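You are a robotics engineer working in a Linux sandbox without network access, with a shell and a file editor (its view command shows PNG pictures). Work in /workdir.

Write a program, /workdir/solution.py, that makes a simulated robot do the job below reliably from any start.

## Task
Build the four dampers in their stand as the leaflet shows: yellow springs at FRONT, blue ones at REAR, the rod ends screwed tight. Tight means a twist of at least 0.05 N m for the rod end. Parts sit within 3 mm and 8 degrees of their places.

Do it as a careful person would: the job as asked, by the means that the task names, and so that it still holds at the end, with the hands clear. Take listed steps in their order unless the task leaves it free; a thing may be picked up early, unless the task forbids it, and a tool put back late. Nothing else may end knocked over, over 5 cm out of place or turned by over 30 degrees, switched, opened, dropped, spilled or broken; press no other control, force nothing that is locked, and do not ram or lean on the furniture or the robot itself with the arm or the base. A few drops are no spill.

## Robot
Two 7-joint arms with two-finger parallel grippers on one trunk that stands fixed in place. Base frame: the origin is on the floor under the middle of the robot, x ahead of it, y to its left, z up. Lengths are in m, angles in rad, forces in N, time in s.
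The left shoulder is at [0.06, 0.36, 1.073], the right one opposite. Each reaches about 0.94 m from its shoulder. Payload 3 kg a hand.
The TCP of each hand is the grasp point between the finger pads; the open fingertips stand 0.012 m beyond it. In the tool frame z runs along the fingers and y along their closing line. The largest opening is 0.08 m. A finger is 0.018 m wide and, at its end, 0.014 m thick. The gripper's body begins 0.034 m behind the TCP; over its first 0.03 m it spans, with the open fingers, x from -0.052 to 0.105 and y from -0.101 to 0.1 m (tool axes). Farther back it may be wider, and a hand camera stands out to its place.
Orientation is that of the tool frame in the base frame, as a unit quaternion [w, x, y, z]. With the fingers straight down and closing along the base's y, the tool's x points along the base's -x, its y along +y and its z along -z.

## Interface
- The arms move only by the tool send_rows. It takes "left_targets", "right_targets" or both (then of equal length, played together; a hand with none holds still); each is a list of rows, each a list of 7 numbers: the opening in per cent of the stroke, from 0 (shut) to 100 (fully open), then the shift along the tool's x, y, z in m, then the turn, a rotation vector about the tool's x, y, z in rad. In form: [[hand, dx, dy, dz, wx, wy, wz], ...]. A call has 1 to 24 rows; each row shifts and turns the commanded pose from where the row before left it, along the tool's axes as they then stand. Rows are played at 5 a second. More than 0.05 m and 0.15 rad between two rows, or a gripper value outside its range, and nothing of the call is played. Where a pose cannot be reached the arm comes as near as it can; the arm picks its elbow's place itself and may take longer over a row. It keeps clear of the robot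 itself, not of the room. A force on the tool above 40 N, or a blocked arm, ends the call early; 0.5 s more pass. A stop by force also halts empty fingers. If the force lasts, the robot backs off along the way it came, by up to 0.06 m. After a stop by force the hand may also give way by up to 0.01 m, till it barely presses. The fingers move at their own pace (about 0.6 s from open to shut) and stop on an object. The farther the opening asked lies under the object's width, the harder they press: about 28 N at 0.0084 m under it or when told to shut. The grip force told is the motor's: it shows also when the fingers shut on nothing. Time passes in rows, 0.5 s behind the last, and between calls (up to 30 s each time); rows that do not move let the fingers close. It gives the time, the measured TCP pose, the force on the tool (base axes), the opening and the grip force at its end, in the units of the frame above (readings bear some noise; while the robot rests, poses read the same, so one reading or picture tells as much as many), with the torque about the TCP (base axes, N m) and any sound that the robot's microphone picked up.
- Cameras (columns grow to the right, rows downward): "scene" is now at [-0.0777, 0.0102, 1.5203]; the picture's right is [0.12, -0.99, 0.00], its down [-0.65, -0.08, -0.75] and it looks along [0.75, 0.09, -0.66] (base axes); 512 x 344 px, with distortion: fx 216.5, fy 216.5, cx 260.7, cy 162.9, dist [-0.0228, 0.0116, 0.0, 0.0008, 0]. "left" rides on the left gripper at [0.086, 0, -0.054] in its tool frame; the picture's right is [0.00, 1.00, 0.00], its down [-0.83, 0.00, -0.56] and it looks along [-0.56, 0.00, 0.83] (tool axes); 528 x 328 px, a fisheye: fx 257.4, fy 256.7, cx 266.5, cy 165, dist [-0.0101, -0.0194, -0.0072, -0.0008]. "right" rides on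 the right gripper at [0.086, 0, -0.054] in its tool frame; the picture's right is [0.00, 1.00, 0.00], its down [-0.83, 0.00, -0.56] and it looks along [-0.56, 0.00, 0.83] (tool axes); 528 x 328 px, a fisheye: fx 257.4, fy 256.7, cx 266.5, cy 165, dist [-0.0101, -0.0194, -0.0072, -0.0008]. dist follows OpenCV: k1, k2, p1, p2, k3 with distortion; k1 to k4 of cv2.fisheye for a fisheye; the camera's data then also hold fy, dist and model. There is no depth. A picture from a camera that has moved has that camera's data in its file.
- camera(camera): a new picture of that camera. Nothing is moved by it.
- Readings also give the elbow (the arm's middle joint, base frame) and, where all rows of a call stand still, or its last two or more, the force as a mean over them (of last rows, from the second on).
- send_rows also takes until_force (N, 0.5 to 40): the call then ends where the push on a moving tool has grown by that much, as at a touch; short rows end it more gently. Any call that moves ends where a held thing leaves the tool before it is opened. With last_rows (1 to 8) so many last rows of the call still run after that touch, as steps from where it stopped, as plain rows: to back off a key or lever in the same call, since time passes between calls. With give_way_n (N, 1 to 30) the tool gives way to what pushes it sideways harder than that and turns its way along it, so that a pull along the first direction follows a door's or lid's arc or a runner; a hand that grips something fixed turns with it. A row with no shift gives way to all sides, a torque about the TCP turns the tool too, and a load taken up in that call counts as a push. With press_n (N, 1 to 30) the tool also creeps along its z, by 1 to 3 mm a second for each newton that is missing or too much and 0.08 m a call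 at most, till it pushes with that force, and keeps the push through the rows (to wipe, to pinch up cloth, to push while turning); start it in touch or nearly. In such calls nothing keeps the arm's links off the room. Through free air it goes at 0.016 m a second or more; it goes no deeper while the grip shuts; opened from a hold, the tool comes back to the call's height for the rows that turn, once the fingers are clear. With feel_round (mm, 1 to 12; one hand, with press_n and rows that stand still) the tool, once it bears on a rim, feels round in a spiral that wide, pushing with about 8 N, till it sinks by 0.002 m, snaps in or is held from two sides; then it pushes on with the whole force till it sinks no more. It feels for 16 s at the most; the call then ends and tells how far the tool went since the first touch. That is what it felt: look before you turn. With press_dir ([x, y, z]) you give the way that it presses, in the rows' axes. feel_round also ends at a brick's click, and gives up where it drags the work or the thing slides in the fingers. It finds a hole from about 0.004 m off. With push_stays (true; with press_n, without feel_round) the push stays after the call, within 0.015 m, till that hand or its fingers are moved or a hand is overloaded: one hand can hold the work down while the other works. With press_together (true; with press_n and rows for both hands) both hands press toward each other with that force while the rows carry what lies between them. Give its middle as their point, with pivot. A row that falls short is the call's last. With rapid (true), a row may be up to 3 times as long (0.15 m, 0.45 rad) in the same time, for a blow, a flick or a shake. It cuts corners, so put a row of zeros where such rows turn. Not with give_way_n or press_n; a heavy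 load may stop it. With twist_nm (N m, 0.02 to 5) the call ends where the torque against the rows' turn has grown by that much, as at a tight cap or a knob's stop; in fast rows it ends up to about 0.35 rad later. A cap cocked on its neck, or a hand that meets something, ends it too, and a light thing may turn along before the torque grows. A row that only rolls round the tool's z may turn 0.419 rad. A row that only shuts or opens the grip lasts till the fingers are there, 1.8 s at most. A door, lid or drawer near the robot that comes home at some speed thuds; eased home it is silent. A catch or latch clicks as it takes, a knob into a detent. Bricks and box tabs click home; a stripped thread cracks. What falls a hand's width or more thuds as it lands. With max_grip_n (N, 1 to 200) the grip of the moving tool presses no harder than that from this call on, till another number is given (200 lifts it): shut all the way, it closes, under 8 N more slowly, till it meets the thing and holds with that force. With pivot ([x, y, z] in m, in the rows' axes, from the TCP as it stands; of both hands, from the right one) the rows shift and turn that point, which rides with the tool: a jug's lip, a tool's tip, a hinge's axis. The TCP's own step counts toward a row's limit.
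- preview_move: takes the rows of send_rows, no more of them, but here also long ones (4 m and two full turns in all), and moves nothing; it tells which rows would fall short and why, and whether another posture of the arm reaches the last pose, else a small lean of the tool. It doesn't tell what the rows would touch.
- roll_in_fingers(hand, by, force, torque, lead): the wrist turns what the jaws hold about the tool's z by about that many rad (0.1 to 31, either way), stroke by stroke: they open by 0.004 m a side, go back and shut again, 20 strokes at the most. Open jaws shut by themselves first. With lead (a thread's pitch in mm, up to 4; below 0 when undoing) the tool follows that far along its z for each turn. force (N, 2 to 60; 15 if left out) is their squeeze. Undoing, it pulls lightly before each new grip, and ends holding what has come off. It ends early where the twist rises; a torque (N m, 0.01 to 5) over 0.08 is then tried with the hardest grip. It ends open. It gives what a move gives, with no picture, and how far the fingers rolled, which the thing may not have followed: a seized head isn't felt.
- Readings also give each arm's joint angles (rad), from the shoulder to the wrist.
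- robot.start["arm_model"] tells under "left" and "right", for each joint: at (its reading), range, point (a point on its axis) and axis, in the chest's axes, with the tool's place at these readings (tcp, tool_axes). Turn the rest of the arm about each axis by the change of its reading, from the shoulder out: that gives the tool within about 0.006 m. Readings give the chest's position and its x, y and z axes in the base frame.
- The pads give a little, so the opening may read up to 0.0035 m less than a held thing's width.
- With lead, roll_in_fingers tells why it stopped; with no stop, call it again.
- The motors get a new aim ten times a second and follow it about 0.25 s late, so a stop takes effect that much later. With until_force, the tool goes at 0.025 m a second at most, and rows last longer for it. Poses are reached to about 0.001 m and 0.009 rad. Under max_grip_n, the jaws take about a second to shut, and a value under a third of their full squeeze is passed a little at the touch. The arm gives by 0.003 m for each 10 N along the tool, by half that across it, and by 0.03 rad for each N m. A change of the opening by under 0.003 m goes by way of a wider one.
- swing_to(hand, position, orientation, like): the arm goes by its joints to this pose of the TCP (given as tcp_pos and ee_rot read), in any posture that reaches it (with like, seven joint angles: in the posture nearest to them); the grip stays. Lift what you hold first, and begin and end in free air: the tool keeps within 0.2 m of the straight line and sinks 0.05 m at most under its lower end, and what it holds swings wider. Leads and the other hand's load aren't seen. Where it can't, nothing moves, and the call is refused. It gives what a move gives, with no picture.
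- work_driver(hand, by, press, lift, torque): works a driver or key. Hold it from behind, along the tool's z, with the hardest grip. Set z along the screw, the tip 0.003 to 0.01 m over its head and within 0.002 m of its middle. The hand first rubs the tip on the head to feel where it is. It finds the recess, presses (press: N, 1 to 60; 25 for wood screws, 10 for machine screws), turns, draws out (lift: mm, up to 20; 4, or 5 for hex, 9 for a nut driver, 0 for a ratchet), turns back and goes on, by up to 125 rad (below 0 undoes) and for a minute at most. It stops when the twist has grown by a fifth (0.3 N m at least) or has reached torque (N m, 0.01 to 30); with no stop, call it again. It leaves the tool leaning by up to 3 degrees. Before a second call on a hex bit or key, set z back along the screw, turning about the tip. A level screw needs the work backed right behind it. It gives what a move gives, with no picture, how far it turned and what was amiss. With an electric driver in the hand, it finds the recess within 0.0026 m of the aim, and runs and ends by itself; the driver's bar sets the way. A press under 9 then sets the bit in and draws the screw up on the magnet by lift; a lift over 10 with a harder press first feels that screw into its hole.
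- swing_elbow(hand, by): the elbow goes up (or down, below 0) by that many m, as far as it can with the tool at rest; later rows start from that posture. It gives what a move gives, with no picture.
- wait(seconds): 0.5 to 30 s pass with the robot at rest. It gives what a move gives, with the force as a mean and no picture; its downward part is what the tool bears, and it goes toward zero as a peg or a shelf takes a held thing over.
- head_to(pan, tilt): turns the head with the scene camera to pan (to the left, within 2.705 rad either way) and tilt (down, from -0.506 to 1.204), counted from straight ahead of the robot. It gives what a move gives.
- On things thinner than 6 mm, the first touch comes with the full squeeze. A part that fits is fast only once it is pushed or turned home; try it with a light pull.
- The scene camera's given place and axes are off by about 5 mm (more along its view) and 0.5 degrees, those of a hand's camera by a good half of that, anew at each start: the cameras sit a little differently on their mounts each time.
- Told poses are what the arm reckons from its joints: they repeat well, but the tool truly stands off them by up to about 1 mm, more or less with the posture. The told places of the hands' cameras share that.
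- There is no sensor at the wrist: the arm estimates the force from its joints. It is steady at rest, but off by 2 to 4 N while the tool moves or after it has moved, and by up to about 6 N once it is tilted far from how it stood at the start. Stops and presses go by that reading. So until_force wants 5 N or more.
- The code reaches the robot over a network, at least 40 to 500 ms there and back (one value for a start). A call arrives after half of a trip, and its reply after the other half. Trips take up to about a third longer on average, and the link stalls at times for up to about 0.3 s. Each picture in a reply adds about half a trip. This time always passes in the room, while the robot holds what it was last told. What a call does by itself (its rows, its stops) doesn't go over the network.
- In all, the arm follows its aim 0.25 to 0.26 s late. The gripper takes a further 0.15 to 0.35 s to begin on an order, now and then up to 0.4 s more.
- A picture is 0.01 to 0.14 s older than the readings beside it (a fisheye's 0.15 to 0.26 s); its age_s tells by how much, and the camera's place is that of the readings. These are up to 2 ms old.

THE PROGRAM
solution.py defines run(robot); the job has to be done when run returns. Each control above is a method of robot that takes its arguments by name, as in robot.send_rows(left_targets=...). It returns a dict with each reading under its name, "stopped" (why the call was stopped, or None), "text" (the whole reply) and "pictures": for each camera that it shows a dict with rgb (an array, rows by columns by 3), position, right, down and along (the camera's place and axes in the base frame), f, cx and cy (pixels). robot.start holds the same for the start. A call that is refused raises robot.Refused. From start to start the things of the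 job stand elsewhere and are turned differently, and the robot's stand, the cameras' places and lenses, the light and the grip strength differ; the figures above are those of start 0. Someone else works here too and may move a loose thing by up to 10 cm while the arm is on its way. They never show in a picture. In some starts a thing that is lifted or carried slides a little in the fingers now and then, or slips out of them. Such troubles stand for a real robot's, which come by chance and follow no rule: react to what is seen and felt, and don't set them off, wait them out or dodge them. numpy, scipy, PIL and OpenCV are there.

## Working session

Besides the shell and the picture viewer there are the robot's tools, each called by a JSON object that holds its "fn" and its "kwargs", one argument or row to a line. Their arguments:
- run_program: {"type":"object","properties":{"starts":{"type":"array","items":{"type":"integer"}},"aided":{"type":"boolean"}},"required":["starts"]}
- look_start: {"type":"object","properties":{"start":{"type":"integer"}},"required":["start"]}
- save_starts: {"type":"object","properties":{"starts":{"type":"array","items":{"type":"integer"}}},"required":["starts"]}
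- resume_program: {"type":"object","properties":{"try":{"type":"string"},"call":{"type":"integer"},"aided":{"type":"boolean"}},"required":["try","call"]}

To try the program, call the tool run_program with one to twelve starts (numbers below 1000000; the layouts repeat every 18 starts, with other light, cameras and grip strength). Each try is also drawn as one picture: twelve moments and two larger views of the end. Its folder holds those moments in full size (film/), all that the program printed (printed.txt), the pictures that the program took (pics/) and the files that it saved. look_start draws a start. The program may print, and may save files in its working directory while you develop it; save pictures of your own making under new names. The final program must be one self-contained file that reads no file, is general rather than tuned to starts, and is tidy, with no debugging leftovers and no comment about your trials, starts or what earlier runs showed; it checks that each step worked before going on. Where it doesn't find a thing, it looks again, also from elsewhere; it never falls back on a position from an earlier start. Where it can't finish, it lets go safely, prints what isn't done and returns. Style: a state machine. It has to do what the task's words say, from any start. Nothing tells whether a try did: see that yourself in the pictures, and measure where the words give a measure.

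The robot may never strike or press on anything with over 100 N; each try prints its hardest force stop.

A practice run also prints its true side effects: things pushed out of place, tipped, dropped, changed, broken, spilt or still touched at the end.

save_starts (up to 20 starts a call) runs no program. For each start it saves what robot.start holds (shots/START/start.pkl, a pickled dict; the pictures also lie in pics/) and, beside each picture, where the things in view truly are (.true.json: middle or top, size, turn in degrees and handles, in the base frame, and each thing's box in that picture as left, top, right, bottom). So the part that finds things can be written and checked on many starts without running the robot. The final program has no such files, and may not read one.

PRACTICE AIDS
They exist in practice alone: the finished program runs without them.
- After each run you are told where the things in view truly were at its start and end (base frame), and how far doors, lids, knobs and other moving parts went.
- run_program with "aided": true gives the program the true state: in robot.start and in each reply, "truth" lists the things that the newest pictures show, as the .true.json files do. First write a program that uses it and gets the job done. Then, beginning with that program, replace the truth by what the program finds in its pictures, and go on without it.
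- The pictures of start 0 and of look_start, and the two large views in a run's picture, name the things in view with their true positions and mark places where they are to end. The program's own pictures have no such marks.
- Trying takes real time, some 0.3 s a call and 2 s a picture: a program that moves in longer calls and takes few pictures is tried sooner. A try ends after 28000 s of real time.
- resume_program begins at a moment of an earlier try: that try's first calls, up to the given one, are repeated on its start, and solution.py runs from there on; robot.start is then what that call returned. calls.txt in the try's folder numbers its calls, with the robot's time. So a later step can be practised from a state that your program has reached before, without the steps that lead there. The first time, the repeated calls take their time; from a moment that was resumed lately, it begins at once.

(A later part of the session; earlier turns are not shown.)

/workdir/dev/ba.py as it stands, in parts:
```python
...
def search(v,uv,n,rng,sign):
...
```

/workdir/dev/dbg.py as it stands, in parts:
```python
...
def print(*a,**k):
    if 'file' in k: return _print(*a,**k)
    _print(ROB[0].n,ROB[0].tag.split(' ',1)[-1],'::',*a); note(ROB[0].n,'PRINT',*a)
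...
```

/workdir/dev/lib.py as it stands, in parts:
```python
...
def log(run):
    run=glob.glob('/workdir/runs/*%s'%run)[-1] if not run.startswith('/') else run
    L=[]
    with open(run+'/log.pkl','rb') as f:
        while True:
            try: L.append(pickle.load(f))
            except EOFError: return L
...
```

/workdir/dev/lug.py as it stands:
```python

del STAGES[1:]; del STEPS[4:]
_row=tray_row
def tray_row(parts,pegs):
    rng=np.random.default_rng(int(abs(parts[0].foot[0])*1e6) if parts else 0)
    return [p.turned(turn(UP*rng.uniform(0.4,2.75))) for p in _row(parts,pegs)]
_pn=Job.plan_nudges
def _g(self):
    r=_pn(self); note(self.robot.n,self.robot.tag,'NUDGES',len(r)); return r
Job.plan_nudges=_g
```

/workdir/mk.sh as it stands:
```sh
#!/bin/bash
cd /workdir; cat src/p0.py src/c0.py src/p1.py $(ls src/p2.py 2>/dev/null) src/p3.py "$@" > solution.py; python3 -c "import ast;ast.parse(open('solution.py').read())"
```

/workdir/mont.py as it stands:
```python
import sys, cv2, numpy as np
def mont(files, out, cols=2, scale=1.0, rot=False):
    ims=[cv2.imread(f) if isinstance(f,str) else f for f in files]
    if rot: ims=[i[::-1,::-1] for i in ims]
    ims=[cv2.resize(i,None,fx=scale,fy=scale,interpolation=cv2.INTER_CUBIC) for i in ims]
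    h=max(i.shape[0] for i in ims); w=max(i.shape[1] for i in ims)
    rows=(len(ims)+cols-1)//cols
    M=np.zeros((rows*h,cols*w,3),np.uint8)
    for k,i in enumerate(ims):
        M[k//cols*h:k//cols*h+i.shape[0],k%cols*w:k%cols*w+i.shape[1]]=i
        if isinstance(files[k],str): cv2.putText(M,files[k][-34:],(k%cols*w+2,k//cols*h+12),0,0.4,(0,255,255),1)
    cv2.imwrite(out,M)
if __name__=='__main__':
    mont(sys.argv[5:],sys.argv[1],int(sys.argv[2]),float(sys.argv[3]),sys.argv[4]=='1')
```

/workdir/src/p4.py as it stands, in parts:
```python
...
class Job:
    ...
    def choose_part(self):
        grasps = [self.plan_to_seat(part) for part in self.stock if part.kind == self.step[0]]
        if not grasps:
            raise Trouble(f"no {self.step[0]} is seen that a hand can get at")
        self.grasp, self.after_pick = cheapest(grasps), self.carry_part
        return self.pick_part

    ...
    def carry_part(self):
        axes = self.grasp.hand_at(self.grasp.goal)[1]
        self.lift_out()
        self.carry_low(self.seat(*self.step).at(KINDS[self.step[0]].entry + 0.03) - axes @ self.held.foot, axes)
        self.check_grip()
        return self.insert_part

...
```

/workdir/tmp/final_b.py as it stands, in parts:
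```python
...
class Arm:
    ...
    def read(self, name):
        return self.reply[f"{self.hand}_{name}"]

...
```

```bash
cd /workdir && for s in 68 69 70 71; do echo "== $s"; grep -v '^ *$' runs/058_start$s/printed.txt | cut -c1-120; python3 - <<E
import re
cur=[]
for l in open('runs/058_start$s/notes.txt'):
    if 'NUDGES' in l or 'GRASP' in l:
        if cur: print('    highs',' '.join(cur)); cur=[]
        print(l.strip()[:130])
    m=re.search(r'insert_part.* high (\S+)',l)
    if m: cur.append('%d'%round(float(m.group(1))))
print('    highs',' '.join(cur))
E
done 2>&1 | sed 's/pick_part //;s/insert_part //' | head -170
```

```text
== 68
64 body 3 :: STOP stopped in row 2 (left hand): the held thing left the tool
64 body 3 :: insert_part: the body slipped out of the fingers
242 body 1 :: STOP stopped in row 1 (left hand): the held thing left the tool
256 body 1 :: insert_part: the body slipped out of the fingers
380 body 0 :: carry_part: the body slipped out of the fingers
412 body 0 :: pick_part: the left hand did not get to [0.7 0.1 0.8]
446 body 0 :: pick_part: the right hand did not get to [0.7 0.1 0.8]
481 body 0 :: pick_part: the left hand did not get to [0.7 0.1 0.8]
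513 body 0 :: pick_part: the left hand did not get to [0.7 0.1 0.8]
547 body 0 :: pick_part: the right hand did not get to [0.7 0.1 0.8]
584 body 0 :: pick_part: the right hand did not get to [0.7 0.1 0.8]
619 body 0 :: pick_part: the left hand did not get to [0.7 0.1 0.8]
653 body 0 :: pick_part: the right hand did not get to [0.7 0.1 0.8]
687 body 0 :: pick_part: the left hand did not get to [0.7 0.1 0.8]
697 body 0 :: Not done: body of damper 1, counted from FRONT.
57 body 3 GRASP carry_part left [868.  360.4 745.6] cost 0.8 open 28 -41/11 -20/11 [765.9 -50.4 748.9] w 16.8
61 body 3 NUDGES 18
    highs 15
89 body 2 GRASP carry_part left [855.2 402.  744.2] cost 0.3 open 28 -17/5 -10/5 [766.    5.6 748.9] w 16.8
93 body 2 NUDGES 25
    highs 9 8 9 11 8 11 9 9 9 11 11 11 9 -3
211 body 1 GRASP carry_part left [882.2 318.8 745.1] cost 1.5 open 28 -4/11 39/11 [766.1  61.6 748.9] w 16.8
215 body 1 NUDGES 31
    highs 12 11 11 10 -5
282 find_stray body 1 GRASP lay_aside left [783.6  78.7 765.9] cost 4.9 open 28 29/22 -40/22 [614.7 -55.2 767.7] w 80.1
289 body 1 GRASP lay_aside left [784.1  80.4 765.9] cost 4.9 open 28 27/22 -40/22 [614.7 -55.2 767.7] w 16.8
320 find_stray body 1 GRASP hold_out right [613.5 -55.9 758.2] cost 1.0 open 28 -38/0 89/89 [650.   31.  930.5] w 80.1
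327 body 1 GRASP hold_out right [613.4 -55.7 758.2] cost 1.0 open 28 -39/0 89/89 [650.   31.  930.5] w 16.5
343 take_over body 1 GRASP hold_out left [650.6  33.9 931. ] cost 0.5 open 28 8/4 -49/5 [766.   61.9 748.9] w 16.8
352 body 1 NUDGES 31
    highs 1
376 body 0 GRASP carry_part left [897.  277.6 744.1] cost 2.4 open 28 2/22 49/22 [766.2 117.6 748.9] w 16.8
406 find_stray body 0 GRASP hold_out left [716.8 157.9 751.2] cost 6.2 open 28 -147/-5 -90/81 [650.   33.5 929.9] w 80.1
438 find_stray body 0 GRASP hold_out right [716.6 159.1 754. ] cost 7.2 open 28 -147/-11 90/78 [650.   37.8 930. ] w 80.1
475 find_stray body 0 GRASP hold_out left [718.1 157.5 748.9] cost 8.4 open 28 -148/-5 -89/81 [650.   24.2 929.6] w 80.1
507 find_stray body 0 GRASP hold_out left [719.4 156.5 745.4] cost 15.8 open 28 -149/-5 -89/77 [650.   31.  929.5] w 80.1
539 find_stray body 0 GRASP hold_out right [716.8 158.4 753.5] cost 8.3 open 28 -147/-11 89/78 [650.   45.  929.9] w 79.5
576 find_stray body 0 GRASP hold_out right [718.1 156.9 751.7] cost 16.6 open 28 -148/-11 89/77 [650.   37.6 929.9] w 79.5
613 find_stray body 0 GRASP hold_out left [719.1 153.  744.2] cost 16.9 open 28 -151/0 -89/82 [650.   24.  928.6] w 79.5
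645 find_stray body 0 GRASP hold_out right [716.9 157.9 754.3] cost 16.4 open 28 -147/-11 90/77 [650.   44.6 929.8] w 80.1
682 find_stray body 0 GRASP lay_aside left [717.  157.2 753.5] cost 2.6 open 28 32/0 -139/0 [ 613.3 -115.9  752.1] w 80.1
    highs 
== 69
518 body 0 :: STOP stopped in row 6 (left hand): the held thing left the tool
529 body 0 :: insert_part: the body slipped out of the fingers
699 body 0 :: All four dampers are built and tight.
57 body 3 GRASP carry_part left [792.7 332.3 745.1] cost 0.7 open 28 -29/11 -20/11 [764.3 -48.2 749.1] w 16.7
61 body 3 NUDGES 19
    highs 10 10 9 10 8 11 9 11 10 11 11 11 10 8 0
184 body 2 GRASP carry_part left [810.4 292.5 745.2] cost 0.4 open 28 -3/5 39/5 [764.6   7.8 749.1] w 16.5
188 body 2 NUDGES 31
    highs 11 12 11 10 11 11 11 11 11 11 12 11 11 11 10 9 9 8 0
326 body 1 GRASP carry_part left [773.9 372.5 745.2] cost 0.2 open 28 -35/0 29/0 [764.8  63.8 749.1] w 16.9
330 body 1 NUDGES 31
    highs 10 10 10 11 11 10 11 11 10 10 10 11 12 11 13 12 11 10 10 9 8 1
485 body 0 GRASP carry_part left [829.1 252.2 744.3] cost 0.3 open 28 -34/0 39/0 [765.1 119.8 749.1] w 16.9
489 body 0 NUDGES 31
    highs 12 10 10 12 12 2
544 body 0 GRASP carry_part left [763.8 121.  759.9] cost 0.2 open 28 -29/-2 -30/0 [765.1 119.8 749.1] w 16.7
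546 body 0 NUDGES 31
    highs 12 11 12 11 12 11 12 11 12 11 12 10 11 12 11 11 11 11 12 10 9 5 2
== 70
186 body 3 :: insert_part: the body does not go in
364 body 3 :: insert_part: the body does not go in
686 body 2 :: insert_part: the body does not go in
890 body 2 :: insert_part: the body does not go in
1405 body 0 :: All four dampers are built and tight.
57 body 3 GRASP carry_part left [826.8 254.3 744.2] cost 0.7 open 28 28/11 -19/11 [764.9 -49.2 749. ] w 16.8
61 body 3 NUDGES 19
    highs 9 10 11 10 9 12 10 10 9 10 10 10 9 10 10 9 11 9 9
221 body 3 GRASP carry_part left [823.5 387.1 744.5] cost 1.1 open 28 64/11 -9/11 [764.9 -49.2 749. ] w 16.8
225 body 3 NUDGES 20
    highs 9 10 10 10 9 10 10 9 9 10 10 10 9 10 10 10 10 10 10 9
399 body 3 GRASP carry_part left [824.6 253.3 744.4] cost 1.1 open 28 -60/11 -19/11 [764.9 -49.2 749. ] w 16.8
403 body 3 NUDGES 19
    highs 9 11 9 11 9 11 10 10 10 11 11 11 10 8 0
527 body 2 GRASP carry_part left [825.5 298.5 744.7] cost 0.3 open 28 23/5 -19/5 [764.8   6.8 749. ] w 16.8
531 body 2 NUDGES 24
    highs 10 10 10 9 10 11 10 11 10 11 11 11 11 10 10 10 10 10 12 10 10 11 10 12
715 body 2 GRASP carry_part left [825.3 298.1 744.3] cost 0.3 open 28 29/5 -9/5 [764.8   6.8 749. ] w 16.8
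719 body 2 NUDGES 25
    highs 9 9 10 9 10 10 10 10 9 10 11 10 10 10 10 10 9 10 11 10 10 11 11 9 11
918 body 2 GRASP carry_part left [826.9 296.7 744.8] cost 0.6 open 28 -62/5 -9/5 [764.8   6.8 749. ] w 17.2
922 body 2 NUDGES 25
    highs 10 10 10 10 9 10 10 10 10 10 10 9 9 10 7 7 1
1061 body 1 GRASP carry_part left [821.4 384.7 744.9] cost 0.3 open 28 -45/0 40/0 [764.8  62.8 749. ] w 16.8
1065 body 1 NUDGES 31
    highs 9 10 9 10 10 9 9 9 10 9 10 9 9 10 10 10 10 10 10 10 9 -2
1235 body 0 GRASP carry_part left [824.3 342.1 744.8] cost 0.3 open 28 46/0 -39/0 [764.7 118.8 749. ] w 16.8
1239 body 0 NUDGES 31
    highs 9 9 12 11 11 9 10 9 10 9 10 9 11 10 9 9 9 10 10 9 9 2
== 71
18 body 3 :: find_stand: the stand is not seen clearly
380 body 2 :: insert_part: the body does not go in
881 body 0 :: All four dampers are built and tight.
75 body 3 GRASP carry_part left [848.8 319.4 744.9] cost 0.8 open 28 -39/11 -9/11 [766.  -48.8 748.9] w 16.8
79 body 3 NUDGES 20
    highs 10 10 11 10 10 10 10 10 10 10 10 10 11 9 8 8 0
210 body 2 GRASP carry_part left [830.8 360.8 744.6] cost 0.6 open 28 55/5 -19/5 [765.9   7.2 748.9] w 16.8
214 body 2 NUDGES 24
    highs 9 9 10 9 10 10 10 9 9 10 10 10 9 9 9 9 9 10 10 9 9 9 9 9
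410 body 2 GRASP carry_part left [831.8 358.8 744.5] cost 0.4 open 28 -37/5 -9/5 [765.9   7.2 748.9] w 16.8
414 body 2 NUDGES 25
    highs 10 9 10 9 9 12 9 11 11 10 10 11 10 10 7 8 1
545 body 1 GRASP carry_part left [813.5 400.4 744.2] cost 0.1 open 28 -4/0 30/0 [765.8  63.2 748.9] w 16.8
549 body 1 NUDGES 31
    highs 10 10 9 10 9 10 10 10 10 10 10 10 10 9 9 10 7 0
688 body 0 GRASP carry_part left [866.8 279.7 744.9] cost 1.0 open 28 16/11 -59/11 [765.6 119.2 748.9] w 16.8
692 body 0 NUDGES 30
    highs 11 11 11 10 11 10 11 10 11 10 11 10 11 11 10 10 11 11 11 11 11 10 11 11 8 8 0
```

```bash
cd /workdir && sed -i 's/^del STAGES\[1:\]; del STEPS\[4:\]/del STAGES[1:]/' dev/lug.py && ./mk.sh src/p4.py dev/spy.py dev/dbg.py dev/lug.py; ls runs/058_start68/pics | grep png | sort -n | tr '\n' ' ' | cut -c1-0 2>/dev/null; f=$(ls runs/058_start68/pics | grep png | sort -n | awk -F_ '$1>=404 && $1<=412' | tail -2 | sed 's#^#runs/058_start68/pics/#'); python3 mont.py tmp/m5.png 2 1.0 0 $f
```

```text
Traceback (most recent call last):
  File "/workdir/mont.py", line 14, in <module>
    mont(sys.argv[5:],sys.argv[1],int(sys.argv[2]),float(sys.argv[3]),sys.argv[4]=='1')
    ~~~~^^^^^^^^^^^^^^^^^^^^^^^^^^^^^^^^^^^^^^^^^^^^^^^^^^^^^^^^^^^^^^^^^^^^^^^^^^^^^^^
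  File "/workdir/mont.py", line 6, in mont
    h=max(i.shape[0] for i in ims); w=max(i.shape[1] for i in ims)
ValueError: max() iterable argument is empty
```

View /workdir/tmp/m5.png

```text
The path /workdir/tmp/m5.png does not exist. Please provide a valid path.
```

{"fn": "run_program", "kwargs": {
  "starts": [68],
  "aided": true
}}

```text
start 68: the program ran to its end; ended at 1574 s after 1097 calls; force stops 0; side effects: none; picture: runs/059_start68/film.png
truly, at the start (base frame, m): damper body middle [0.853, 0.402, 0.793], turned -72.0 degrees; damper spring middle [0.626, 0.266, 0.778], turned -93.0 degrees; spring cup middle [0.755, -0.23, 0.758], turned -112.0 degrees; damper body middle [0.867, 0.36, 0.793], turned -72.0 degrees; damper spring middle [0.622, 0.178, 0.778], turned -93.0 degrees; spring cup middle [0.739, -0.271, 0.758], turned -112.0 degrees; damper body middle [0.881, 0.319, 0.793], turned -72.0 degrees; damper spring middle [0.62, 0.134, 0.778], turned -93.0 degrees; spring cup middle [0.722, -0.312, 0.758], turned -112.0 degrees; damper body middle [0.895, 0.277, 0.793], turned -72.0 degrees; damper spring middle [0.624, 0.222, 0.778], turned -93.0 degrees; spring cup middle [0.706, -0.353, 0.758], turned -112.0 degrees; rod end middle [0.714, -0.214, 0.765], turned -112.0 degrees; rod end middle [0.698, -0.255, 0.765], turned -112.0 degrees; rod end middle [0.681, -0.296, 0.765], turned -112.0 degrees; rod end middle [0.665, -0.337, 0.765], turned -112.0 degrees
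truly, at the end (base frame, m): damper body middle [0.765, 0.007, 0.797], turned 85.0 degrees; damper spring middle [0.626, 0.266, 0.778], turned -93.0 degrees; spring cup middle [0.755, -0.23, 0.758], turned -112.0 degrees; damper body middle [0.765, -0.049, 0.797], turned -88.0 degrees; damper spring middle [0.622, 0.178, 0.778], turned -93.0 degrees; spring cup middle [0.739, -0.271, 0.758], turned -112.0 degrees; damper body middle [0.765, 0.063, 0.797], turned -90.0 degrees; damper spring middle [0.62, 0.134, 0.778], turned -93.0 degrees; spring cup middle [0.722, -0.312, 0.758], turned -112.0 degrees; damper body middle [0.938, 0.139, 0.751], turned 34.0 degrees; damper spring middle [0.624, 0.222, 0.778], turned -93.0 degrees; spring cup middle [0.706, -0.353, 0.758], turned -112.0 degrees; rod end middle [0.714, -0.214, 0.765], turned -112.0 degrees; rod end middle [0.698, -0.255, 0.765], turned -112.0 degrees; rod end middle [0.681, -0.296, 0.765], turned -112.0 degrees; rod end middle [0.665, -0.337, 0.765], turned -112.0 degrees
```

```bash
cd /workdir; R=runs/059_start68; grep -v '^ *$' $R/printed.txt | grep -v "Not done" | cut -c1-120; grep "GRASP\|NUDGES" $R/notes.txt | cut -c1-140 | tail -22; ls $R; ls $R/pics | grep png | sort -n | tail -12 | tr '\n' ' '; ls runs/058_start68/pics | grep png | sort -n | awk -F_ '$1>=380 && $1<=450' | tr '\n' ' '; tail -25 $R/notes.txt | cut -c1-150
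```

```text
318 body 2 :: insert_part: the body does not go in
392 body 2 :: STOP stopped in row 1 (left hand): the held thing left the tool
406 body 2 :: insert_part: the body slipped out of the fingers
678 body 1 :: insert_part: the body does not go in
826 body 0 :: carry_part: the body slipped out of the fingers
854 body 0 :: choose_part: no body is seen that a hand can get at
883 body 0 :: choose_part: no body is seen that a hand can get at
912 body 0 :: choose_part: no body is seen that a hand can get at
941 body 0 :: choose_part: no body is seen that a hand can get at
970 body 0 :: choose_part: no body is seen that a hand can get at
999 body 0 :: choose_part: no body is seen that a hand can get at
1028 body 0 :: choose_part: no body is seen that a hand can get at
1057 body 0 :: choose_part: no body is seen that a hand can get at
1086 body 0 :: choose_part: no body is seen that a hand can get at
57 pick_part body 3 GRASP carry_part left [868.9 359.7 745. ] cost 0.9 open 28 -36/11 -29/11 [766.3 -50.3 748.9] w 16.8
61 insert_part body 3 NUDGES 17
182 pick_part body 2 GRASP carry_part left [854.5 402.4 744.6] cost 0.6 open 28 42/5 -39/5 [766.3   5.7 748.9] w 16.8
186 insert_part body 2 NUDGES 21
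350 pick_part body 2 GRASP carry_part left [856.  402.  745.1] cost 0.3 open 28 11/5 -29/5 [766.3   5.7 748.9] w 16.8
354 insert_part body 2 NUDGES 22
432 find_stray body 2 GRASP lay_aside right [777.2   2.6 765.2] cost 39.3 open 34 7/22 0/22 [605.8 -71.3 767.5] w 80.1
443 pick_part body 2 GRASP lay_aside right [777.5   2.7 765.2] cost 39.3 open 34 9/22 0/22 [605.8 -71.3 767.5] w 16.5
478 find_stray body 2 GRASP hold_out left [603.7 -82.3 756.2] cost 0.7 open 28 0/0 -89/89 [650.   37.4 930.3] w 79.8
487 pick_part body 2 GRASP hold_out left [604.5 -82.1 756.2] cost 0.7 open 28 0/0 -89/89 [650.   37.4 930.3] w 16.8
503 take_over body 2 GRASP hold_out right [650.3  36.5 928.8] cost 1.0 open 28 -10/9 -39/11 [766.3   5.7 748.9] w 16.2
513 insert_part body 2 NUDGES 29
561 pick_part body 1 GRASP carry_part left [882.9 319.  744.4] cost 1.9 open 28 -4/17 -79/17 [765.9  61.8 749. ] w 16.8
565 insert_part body 1 NUDGES 17
708 pick_part body 1 GRASP carry_part left [883.7 319.8 744.2] cost 1.4 open 28 -37/17 0/17 [766.2  61.7 748.9] w 16.8
712 insert_part body 1 NUDGES 27
823 pick_part body 0 GRASP carry_part left [896.1 277.4 744.8] cost 2.4 open 28 -4/22 50/22 [766.1 117.7 748.9] w 16.8
calls.txt
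film
film.png
log.pkl
notes.txt
pics
printed.txt
solution.py
states.pkl
1132_left.png 1134_left.png 1136_left.png 1138_left.png 1140_left.png 1142_left.png 1147_right.png 1149_right.png 1151_right.png 1156_left.png 1158_left.png 1160_left.png 381_left.png 397_left.png 413_left.png 417_left.png 430_left.png 432_left.png 434_left.png 436_left.png 438_left.png 440_left.png 443_left.png 445_left.png 447_left.png 449_left.png 1057 PRINT choose_part: no body is seen that a hand can get at
1066 examine body 0 find_on_damper fit body m 0.21 [763.5 113.5 744.9] yaw 85 lean 26 err [-17  65  -9] y-90 t0
1086 PRINT choose_part: no body is seen that a hand can get at
1095 examine body 0 find_on_damper fit body m 0.23 [762.1 124.2 748.7] yaw 95 lean 19 err [-8 47 -3] y-90 t0
1097 PRINT Not done: body of damper 1, counted from FRONT.
1097 PRINT Not done: yellow spring of damper 2, counted from FRONT.
1097 PRINT Not done: yellow spring of damper 1, counted from FRONT.
1097 PRINT Not done: blue spring of damper 4, counted from FRONT.
1097 PRINT Not done: blue spring of damper 3, counted from FRONT.
1097 PRINT Not done: cup of damper 1, counted from FRONT.
1097 PRINT Not done: cup of damper 2, counted from FRONT.
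1097 PRINT Not done: cup of damper 3, counted from FRONT.
1097 PRINT Not done: cup of damper 4, counted from FRONT.
1097 PRINT Not done: rod end of damper 1, counted from FRONT.
1097 PRINT Not done: rod end of damper 2, counted from FRONT.
1097 PRINT Not done: rod end of damper 3, counted from FRONT.
1097 PRINT Not done: rod end of damper 4, counted from FRONT.
1097 PRINT Not done: tightening of damper 4, counted from FRONT.
1097 PRINT Not done: tightening of damper 3, counted from FRONT.
1097 PRINT Not done: tightening of damper 2, counted from FRONT.
1097 PRINT Not done: tightening of damper 1, counted from FRONT.
1097 PRINT Not done: inspection of damper 1, counted from FRONT.
1097 PRINT Not done: inspection of damper 2, counted from FRONT.
1097 PRINT Not done: inspection of damper 3, counted from FRONT.
1097 PRINT Not done: inspection of damper 4, counted from FRONT.
```

View /workdir/runs/059_start68/film.png

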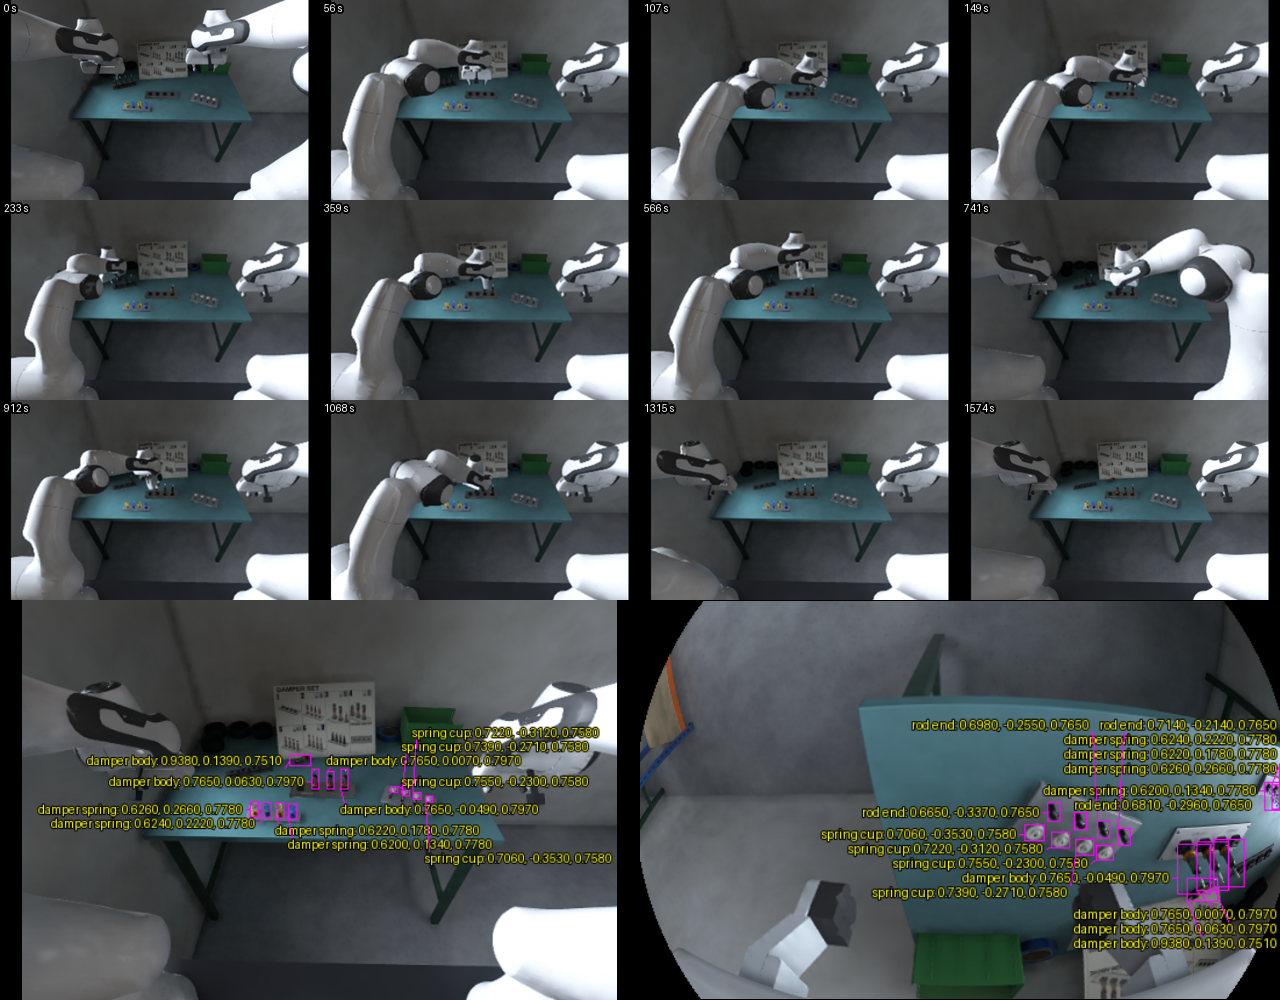

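```bash
cd /workdir && cat dev/spy.py | head -50; cat dev/dd.py
```

```text
import pickle
class Spy:
    def __init__(s,robot): s.r=robot; s.start=robot.start; s.Refused=robot.Refused; s.n=0; s.log=[]; s.truth=robot.start.get('truth',[]); s.w={h:robot.start[h+'_gripper_width'] for h in HANDS}; s.tag=''
    def __getattr__(s,name):
        def f(**kw):
            o=getattr(s.r,name)(**kw); s.n+=1; s.truth=o.get('truth',[])
            d={k:v for k,v in o.items() if k not in('pictures',)}; d.update(call=name,kw=kw,n=s.n,tag=s.tag)
            if name=='camera': d['pic']=o['pictures'][kw['camera']]; d['opening']=s.w.get(kw['camera'])
            else: s.w={h:o[h+'_gripper_width'] for h in HANDS}
            if o.get('stopped') and 'as much as' not in o['stopped'] and not (s.tag.startswith(('tighten','run_down')) and 'held' in o['stopped']): print('STOP',o['stopped'].split(';')[0][:90])
            with open('log.pkl','ab') as fh: pickle.dump(d,fh)
            return o
        return f
exec(open('dev/lib.py').read())
def dd(r,a,b,names=('end','body')):
  L=log(r); print('==',r)
  for d in L:
    if a<=d['n']<=b:
        h=hand_of(d)
        if d['call']!='camera': p=np.array(d[h+'_tcp_pos'])
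        print(d['n'],d['tag'][:6],'cam' if d['call']=='camera' else '%.1f r%d %s w%.1f g%.0f %s F%s'%(d['time'],len(d['kw'].get(h+'_targets',[])),np.round(p*1e3,1),d[h+'_gripper_width']*1e3,d[h+'_grasp_force'],yp(d),d[h+'_contact_force']),*[t and '%s y%d t%d'%((np.array(t['centre'])*1e3).astype(int),t['yaw'],t['tilt']) for t in [tnear(d,n,p) for n in names]],(d.get('stopped') or '')[11:60])
if __name__=='__main__' and len(sys.argv)>1:
    for a in sys.argv[1:]:
        r,a,b,*n=a.split(','); dd(r,int(a),int(b),n or ('end','body'))
```

```bash
cd /workdir && python3 dev/dd.py 058_start68,370,382,body 059_start68,818,828,body 059_start68,558,566,body 2>&1 | cut -c1-170; python3 - <<'E'
exec(open('dev/lib.py').read())
for r,ns in (('058_start68',(379,380)),('059_start68',(825,826))):
    for d in log(r):
        if d['n'] in ns: print(r,d['n'],d['text'][:400].replace('\n',' | '))
E
```

```text
== 058_start68
370 pick_p 553.1 r10 [897.9 277.4 929.4] w27.9 g0 2/22 F[1.1, -1.2, 0.9] [895 277 793] y-72 t0 
371 pick_p 554.7 r5 [897.6 276.3 870.2] w27.9 g0 2/22 F[1.3, -0.4, 0.6] [895 277 793] y-72 t0 
372 pick_p cam [895 277 793] y-72 t0 
373 pick_p 555.8 r2 [896.8 277.7 852.6] w27.9 g0 2/22 F[1.4, 0.3, 0.7] [895 277 793] y-72 t0 
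374 pick_p 558.3 r10 [897.4 277.5 812.6] w27.9 g0 2/22 F[1.8, 0.0, 1.0] [895 277 793] y-72 t0 
375 pick_p 559.3 r2 [897.4 277.5 812.6] w27.9 g0 2/22 F[1.6, -0.1, 1.2] [895 277 793] y-72 t0 
376 pick_p 561.8 r8 [897.4 277.6 812.5] w16.8 g27 2/22 F[1.8, -0.9, 1.0] [895 277 794] y-72 t1 
377 carry_ 563.4 r5 [897.1 277.9 842.7] w16.8 g28 2/22 F[0.1, -0.1, -0.3] [894 277 824] y-72 t1 
378 carry_ 566.0 r9 [896.6 277.4 930. ] w16.8 g27 2/22 F[0.8, -0.3, 0.2] [894 277 911] y-72 t1 
379 carry_ 568.4 r9 [767.1 116.2 929.3] w16.8 g28 50/23 F[0.9, -0.6, -0.1] [765 115 911] y-24 t1 
380 carry_ 570.1 r6 [767.2 118.4 858.4] w9.6 g0 50/23 F[0.2, 0.7, 0.1] [765  63 797] y-86 t0 
381 recove 572.5 r8 [767.2 118.4 858.4] w19.8 g0 50/23 F[-0.1, 1.0, 0.1] [765  63 797] y-86 t0 
382 recove 574.4 r7 [767.3 118.3 930.1] w19.8 g0 50/23 F[1.4, 0.8, 0.7] [765  63 797] y-86 t0 
== 059_start68
818 pick_p 1129.6 r5 [896.9 276.1 870.4] w27.6 g0 -4/22 F[0.7, 0.2, 1.0] [895 277 793] y-72 t0 
819 pick_p cam [895 277 793] y-72 t0 
820 pick_p 1130.7 r2 [896.3 277.4 853.7] w27.6 g0 -4/22 F[1.4, 0.5, 1.2] [895 277 793] y-72 t0 
821 pick_p 1133.4 r10 [896.5 277.6 813.1] w27.6 g0 -4/22 F[0.8, 0.1, 0.5] [895 277 793] y-72 t0 
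822 pick_p 1134.4 r2 [896.5 277.5 813.4] w27.6 g0 -4/22 F[1.5, -0.2, 0.5] [895 277 793] y-72 t0 
823 pick_p 1136.9 r8 [896.5 277.5 813.5] w16.8 g29 -4/22 F[1.2, -0.6, 0.5] [895 277 794] y-72 t1 
824 carry_ 1138.5 r5 [896.8 277.4 843.3] w16.5 g28 -4/22 F[1.2, -0.4, 1.2] [895 278 817] y-71 t0 
825 carry_ 1140.3 r2 [896.8 277.4 843.3] w16.5 g28 -4/22 F[1.1, -0.2, 1.3] [895 278 817] y-71 t0 
826 carry_ 1143.3 r12 [765.9 118.4 843.6] w9.3 g0 49/23 F[1.8, 1.3, 1.3] [765  63 797] y-90 t0 
827 recove 1145.8 r8 [766.  118.6 843.7] w20.1 g0 49/23 F[2.0, 1.3, 0.9] [765  63 797] y-90 t0 
828 recove 1148.2 r9 [765.2 118.2 930. ] w20.1 g0 49/23 F[1.3, 0.4, 1.1] [765  63 797] y-90 t0 
== 059_start68
558 pick_p 800.1 r2 [882.7 319.2 852.7] w27.9 g0 -4/17 F[0.9, -0.7, 0.2] [881 319 793] y-72 t0 
559 pick_p 802.7 r10 [882.7 319.4 812.3] w27.9 g0 -4/17 F[0.8, 0.6, 0.1] [881 319 793] y-72 t0 
560 pick_p 803.6 r2 [882.7 319.3 812.2] w27.9 g0 -4/17 F[1.2, 1.0, 0.2] [881 319 793] y-72 t0 
561 pick_p 806.2 r8 [882.7 319.3 812.3] w16.8 g28 -4/17 F[1.7, -0.1, 0.5] [881 319 794] y-72 t1 
562 carry_ 807.7 r5 [882.8 319.4 842.2] w16.5 g26 -4/17 F[1.0, -0.4, -0.3] [881 319 817] y-72 t1 
563 carry_ 809.9 r5 [854.8 291.3 843. ] w16.5 g26 -4/17 F[0.1, 0.8, 0.5] [853 291 818] y-72 t1 
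564 carry_ 813.2 r14 [765.5  61.8 842.6] w16.5 g26 -80/17 F[1.4, -1.3, 0.3] [764  64 817] y-148 t2 
565 carry_ 814.1 r2 [766.3  61.9 857.7] w16.5 g26 -80/17 F[0.9, 0.4, 0.2] [765  64 832] y-148 t2 
566 insert cam [765  64 832] y-148 t2 
058_start68 379 time: 568.4 | left_tcp_pos: [0.7671, 0.1162, 0.9293] | left_ee_rot: [0.181, -0.415, 0.888, 0.084] | left_contact_force: [0.9, -0.6, -0.1] | left_torque: [0.19, 0.13, 0.12] | left_gripper_width: 0.0168 | left_grasp_force: 27.6 | left_joint angles: [0.787, 0.782, -0.511, 1.442, -0.044, 0.873, 1.33] | left_elbow: [0.2821, 0.1939, 1.2461] | right_tcp_pos: [0.4999, -0.4501, 0.9999] | right_ee_rot: [0.051, 0.0, 0.999, 0.00
058_start68 380 time: 570.1 | left_tcp_pos: [0.7672, 0.1184, 0.8584] | left_ee_rot: [0.181, -0.415, 0.888, 0.084] | left_contact_force: [0.2, 0.7, 0.1] | left_torque: [0.17, -0.04, -0.04] | left_gripper_width: 0.0096 | left_grasp_force: 0.0 | left_joint angles: [0.785, 0.899, -0.513, 1.449, 0.005, 0.764, 1.339] | left_elbow: [0.2949, 0.182, 1.214] | right_tcp_pos: [0.5, -0.4499, 0.9999] | right_ee_rot: [0.051, 0.0, 0.999, 0.001] | rig
059_start68 825 time: 1140.3 | left_tcp_pos: [0.8968, 0.2774, 0.8433] | left_ee_rot: [0.199, 0.037, 0.979, -0.007] | left_contact_force: [1.1, -0.2, 1.3] | left_mean force: [1.03, -0.16, 1.33] | left_torque: [0.23, 0.27, -0.11] | left_gripper_width: 0.0165 | left_grasp_force: 27.5 | left_joint angles: [0.12, 1.072, -0.033, 1.108, 0.028, 0.562, 0.016] | left_elbow: [0.3751, 0.3241, 1.152] | right_tcp_pos: [0.4999, -0.4503, 0.9998] | ri
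059_start68 826 time: 1143.3 | left_tcp_pos: [0.7659, 0.1184, 0.8436] | left_ee_rot: [0.183, -0.413, 0.888, 0.086] | left_contact_force: [1.8, 1.3, 1.3] | left_torque: [0.04, 0.28, 0.02] | left_gripper_width: 0.0093 | left_grasp_force: 0.0 | left_joint angles: [0.806, 0.932, -0.538, 1.449, 0.04, 0.745, 1.326] | left_elbow: [0.2952, 0.1762, 1.2051] | right_tcp_pos: [0.4998, -0.4506, 0.9998] | right_ee_rot: [0.05, 0.001, 0.999, 0.001]
```

```bash
cd /workdir && python3 dev/mkres.py 058_start68 382 && echo "del STAGES[1:]" > dev/one.py && ./mk.sh src/p4.py dev/spy.py dev/dbg.py dev/one.py tmp/res.py && sed -n 380,384p runs/058_start68/calls.txt; grep -n "574.4" runs/058_start68/calls.txt
```

```text
380 570.1 s send_rows
381 572.5 s send_rows
382 574.4 s send_rows
383 578.4 s send_rows
384 578.4 s camera
382:382 574.4 s send_rows
```

{"fn": "resume_program", "kwargs": {
  "try": "058_start68",
  "call": 382,
  "aided": true
}}

```text
start 68: the program ran to its end; ended at 909 s after 176 calls; force stops 0; side effects: none; picture: runs/060_start68/film.png
truly, at the start (base frame, m): damper body middle [0.853, 0.402, 0.793], turned -72.0 degrees; damper spring middle [0.626, 0.266, 0.778], turned -93.0 degrees; spring cup middle [0.755, -0.23, 0.758], turned -112.0 degrees; damper body middle [0.867, 0.36, 0.793], turned -72.0 degrees; damper spring middle [0.622, 0.178, 0.778], turned -93.0 degrees; spring cup middle [0.739, -0.271, 0.758], turned -112.0 degrees; damper body middle [0.881, 0.319, 0.793], turned -72.0 degrees; damper spring middle [0.62, 0.134, 0.778], turned -93.0 degrees; spring cup middle [0.722, -0.312, 0.758], turned -112.0 degrees; damper body middle [0.895, 0.277, 0.793], turned -72.0 degrees; damper spring middle [0.624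, 0.222, 0.778], turned -93.0 degrees; spring cup middle [0.706, -0.353, 0.758], turned -112.0 degrees; rod end middle [0.714, -0.214, 0.765], turned -112.0 degrees; rod end middle [0.698, -0.255, 0.765], turned -112.0 degrees; rod end middle [0.681, -0.296, 0.765], turned -112.0 degrees; rod end middle [0.665, -0.337, 0.765], turned -112.0 degrees
truly, at the end (base frame, m): damper body middle [0.765, 0.007, 0.797], turned -89.0 degrees; damper spring middle [0.626, 0.267, 0.778], turned -94.0 degrees; spring cup middle [0.755, -0.23, 0.758], turned -112.0 degrees; damper body middle [0.765, -0.049, 0.797], turned -90.0 degrees; damper spring middle [0.62, 0.179, 0.778], turned -94.0 degrees; spring cup middle [0.739, -0.271, 0.758], turned -112.0 degrees; damper body middle [0.765, 0.063, 0.797], turned -86.0 degrees; damper spring middle [0.615, 0.136, 0.778], turned -84.0 degrees; spring cup middle [0.722, -0.312, 0.758], turned -112.0 degrees; damper body middle [0.765, 0.119, 0.797], turned -95.0 degrees; damper spring middle [0.623, 0.223, 0.778], turned -94.0 degrees; spring cup middle [0.706, -0.353, 0.758], turned -112.0 degrees; rod end middle [0.714, -0.214, 0.765], turned -112.0 degrees; rod end middle [0.698, -0.255, 0.765], turned -112.0 degrees; rod end middle [0.681, -0.296, 0.765], turned -112.0 degrees; rod end middle [0.665, -0.337, 0.765], turned -112.0 degrees
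430 body 0 :: pick_part: the fingers did not get the body
558 body 0 :: Not done: yellow spring of damper 2, counted from FRONT.
558 body 0 :: Not done: yellow spring of damper 1, counted from FRONT.
558 body 0 :: Not done: blue spring of damper 4, counted from FRONT.
558 body 0 :: Not done: blue spring of damper 3, counted from FRONT.
558 body 0 :: Not done: cup of damper 1, counted from FRONT.
558 body 0 :: Not done: cup of damper 2, counted from FRONT.
558 body 0 :: Not done: cup of damper 3, counted from FRONT.
558 body 0 :: Not done: cup of damper 4, counted from FRONT.
558 body 0 :: Not done: rod end of damper 1, counted from FRONT.
558 body 0 :: Not done: rod end of damper 2, counted from FRONT.
558 body 0 :: Not done: rod end of damper 3, counted from FRONT.
558 body 0 :: Not done: rod end of damper 4, counted from FRONT.
558 body 0 :: Not done: tightening of damper 4, counted from FRONT.
558 body 0 :: Not done: tightening of damper 3, counted from FRONT.
558 body 0 :: Not done: tightening of damper 2, counted from FRONT.
558 body 0 :: Not done: tightening of damper 1, counted from FRONT.
558 body 0 :: Not done: inspection of damper 1, counted from FRONT.
558 body 0 :: Not done: inspection of damper 2, counted from FRONT.
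558 body 0 :: Not done: inspection of damper 3, counted from FRONT.
558 body 0 :: Not done: inspection of damper 4, counted from FRONT.
```

```bash
cd /workdir && ./mk.sh src/p4.py && diff tmp/final_057.py solution.py; awk 'length>120' solution.py | wc -l; wc -l solution.py; grep -n "open(\|pickle\|truth\|print(" solution.py; cp solution.py tmp/final_061.py; cp -r src tmp/src_061
```

```text
117a118
> LUG_PLAY = 0.14  # how far a body's lug may be turned and still go into its socket
1182a1184,1198
>     def plan_nudges(self):
>         """The shifts and twists at which to try the held part. A body's lug may be turned any way."""
>         nudges = [(ahead, aside, 0) for ahead, aside in NUDGES]
>         obstacles = self.obstacles(self.grasp.part, self.step[1])
> 
>         def has_room(twist):
>             pose = self.grasp.hand_at(self.grasp.goal.turned(turn(UP * twist)))
>             return pose_cost(self.arm, *pose, self.grasp.opening, obstacles) < DETOUR_COST
> 
>         if self.step[0] == "body":
>             sweep = -SIDE[self.arm.hand] * LUG_PLAY * np.arange(3, np.pi / LUG_PLAY - 2)
>             nudges[1:1] = [(0, 0, k * LUG_PLAY) for k in (1, -1, 2, -2)]
>             nudges += [(0, 0, twist) for twist in takewhile(has_room, sweep)]
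>         return nudges
> 
1339,1342c1355
<         nudges = [(ahead, aside, 0) for ahead, aside in NUDGES]
<         if kind == "body":
<             nudges[1:1] = [(0, 0, twist) for twist in (0.14, -0.14, 0.28, -0.28)]
<         for ahead, aside, twist in nudges:
---
>         for ahead, aside, twist in self.plan_nudges():
1394a1408
>         trust = 0.0  # how much better another yaw has to match than the expected one
1400,1401c1414,1417
<             eye = best_match([view], seat.spins(24, np.pi), shifts_within((0.002, 0.002, 0.003), 0.0005) - UP * 0.002)
<             if abs(wrap(eye.yaw() - yaw, np.pi)) > 0.4:
---
>             shifts = shifts_within((0.002, 0.002, 0.003), 0.0005) - UP * 0.002
>             eye = best_match([view], seat.spins(24, np.pi), shifts)
>             expected = best_match([view], [seat.posed(seat.foot, turn(UP * yaw))], shifts)
>             if abs(wrap(eye.yaw() - yaw, np.pi)) > 0.4 and eye.match > expected.match + trust:
1414c1430
<             yaw = self.ease_off(0.35)
---
>             yaw, trust = self.ease_off(0.35), 0.13
0
1562 solution.py
924:                print(f"{state.__name__}: {trouble}")
931:                print(f"Not done: {what} of damper {socket + 1}, counted from FRONT.")
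933:            print("All four dampers are built and tight.")
```

{"fn": "run_program", "kwargs": {
  "starts": [103,106]
}}

```text
start 103: the program ran to its end; ended at 1859 s after 1252 calls; force stops 0; side effects: none; picture: runs/061_start103/film.png
truly, at the start (base frame, m): damper body middle [0.88, 0.319, 0.793], turned -108.0 degrees; damper spring middle [0.74, 0.409, 0.778], turned -116.0 degrees; spring cup middle [0.688, -0.091, 0.758], turned -87.0 degrees; damper body middle [0.867, 0.277, 0.793], turned -108.0 degrees; damper spring middle [0.7, 0.33, 0.778], turned -116.0 degrees; spring cup middle [0.69, -0.135, 0.758], turned -87.0 degrees; damper body middle [0.853, 0.236, 0.793], turned -108.0 degrees; damper spring middle [0.681, 0.291, 0.778], turned -116.0 degrees; spring cup middle [0.691, -0.179, 0.758], turned -87.0 degrees; damper body middle [0.839, 0.194, 0.793], turned -108.0 degrees; damper spring middle [0.72, 0.37, 0.778], turned -116.0 degrees; spring cup middle [0.693, -0.223, 0.758], turned -87.0 degrees; rod end middle [0.644, -0.093, 0.765], turned -87.0 degrees; rod end middle [0.646, -0.137, 0.765], turned -87.0 degrees; rod end middle [0.648, -0.181, 0.765], turned -87.0 degrees; rod end middle [0.65, -0.225, 0.765], turned -87.0 degrees
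truly, at the end (base frame, m): damper body middle [0.765, -0.049, 0.797], turned -95.0 degrees; damper spring middle [0.766, 0.118, 0.804], turned -138.0 degrees; spring cup middle [0.766, 0.119, 0.832], turned -97.0 degrees; damper body middle [0.765, 0.063, 0.797], turned -94.0 degrees; damper spring middle [0.765, 0.063, 0.804], turned -133.0 degrees; spring cup middle [0.765, 0.063, 0.832], turned -104.0 degrees; damper body middle [0.765, 0.119, 0.797], turned -95.0 degrees; damper spring middle [0.764, 0.006, 0.804], turned -128.0 degrees; spring cup middle [0.765, -0.05, 0.832], turned -88.0 degrees; damper body middle [0.765, 0.007, 0.797], turned -95.0 degrees; damper spring middle [0.765, -0.05, 0.804], turned -128.0 degrees; spring cup middle [0.765, 0.006, 0.832], turned -47.0 degrees; rod end middle [0.765, 0.063, 0.852], turned 178.0 degrees; rod end middle [0.765, -0.049, 0.852], turned 138.0 degrees; rod end middle [0.765, 0.119, 0.852], turned 175.0 degrees; rod end middle [0.765, 0.007, 0.852], turned -32.0 degrees
All four dampers are built and tight.

start 106: the program ran to its end; ended at 2092 s after 1257 calls; force stops 0; side effects: none; picture: runs/061_start106/film.png
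truly, at the start (base frame, m): damper body middle [0.823, 0.386, 0.793], turned -89.0 degrees; damper spring middle [0.625, 0.297, 0.778], turned -56.0 degrees; spring cup middle [0.669, -0.058, 0.758], turned -61.0 degrees; damper body middle [0.825, 0.342, 0.793], turned -89.0 degrees; damper spring middle [0.675, 0.224, 0.778], turned -56.0 degrees; spring cup middle [0.691, -0.097, 0.758], turned -61.0 degrees; damper body middle [0.826, 0.298, 0.793], turned -89.0 degrees; damper spring middle [0.699, 0.188, 0.778], turned -56.0 degrees; spring cup middle [0.712, -0.135, 0.758], turned -61.0 degrees; damper body middle [0.827, 0.254, 0.793], turned -89.0 degrees; damper spring middle [0.65, 0.261, 0.778], turned -56.0 degrees; spring cup middle [0.733, -0.174, 0.758], turned -61.0 degrees; rod end middle [0.631, -0.079, 0.765], turned -61.0 degrees; rod end middle [0.652, -0.118, 0.765], turned -61.0 degrees; rod end middle [0.673, -0.156, 0.765], turned -61.0 degrees; rod end middle [0.695, -0.195, 0.765], turned -61.0 degrees
truly, at the end (base frame, m): damper body middle [0.765, -0.049, 0.797], turned -95.0 degrees; damper spring middle [0.765, 0.118, 0.804], turned -62.0 degrees; spring cup middle [0.765, -0.049, 0.832], turned -67.0 degrees; damper body middle [0.765, 0.007, 0.797], turned -94.0 degrees; damper spring middle [0.765, 0.063, 0.804], turned -60.0 degrees; spring cup middle [0.765, 0.006, 0.832], turned -39.0 degrees; damper body middle [0.765, 0.063, 0.797], turned -95.0 degrees; damper spring middle [0.765, 0.006, 0.804], turned -62.0 degrees; spring cup middle [0.765, 0.063, 0.832], turned -30.0 degrees; damper body middle [0.765, 0.119, 0.797], turned -95.0 degrees; damper spring middle [0.764, -0.05, 0.804], turned -78.0 degrees;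 spring cup middle [0.765, 0.118, 0.832], turned -28.0 degrees; rod end middle [0.765, -0.049, 0.852], turned -36.0 degrees; rod end middle [0.765, 0.119, 0.852], turned -4.0 degrees; rod end middle [0.765, 0.007, 0.852], turned -29.0 degrees; rod end middle [0.765, 0.063, 0.852], turned -15.0 degrees
carry_part: the body slipped out of the fingers
All four dampers are built and tight.
```

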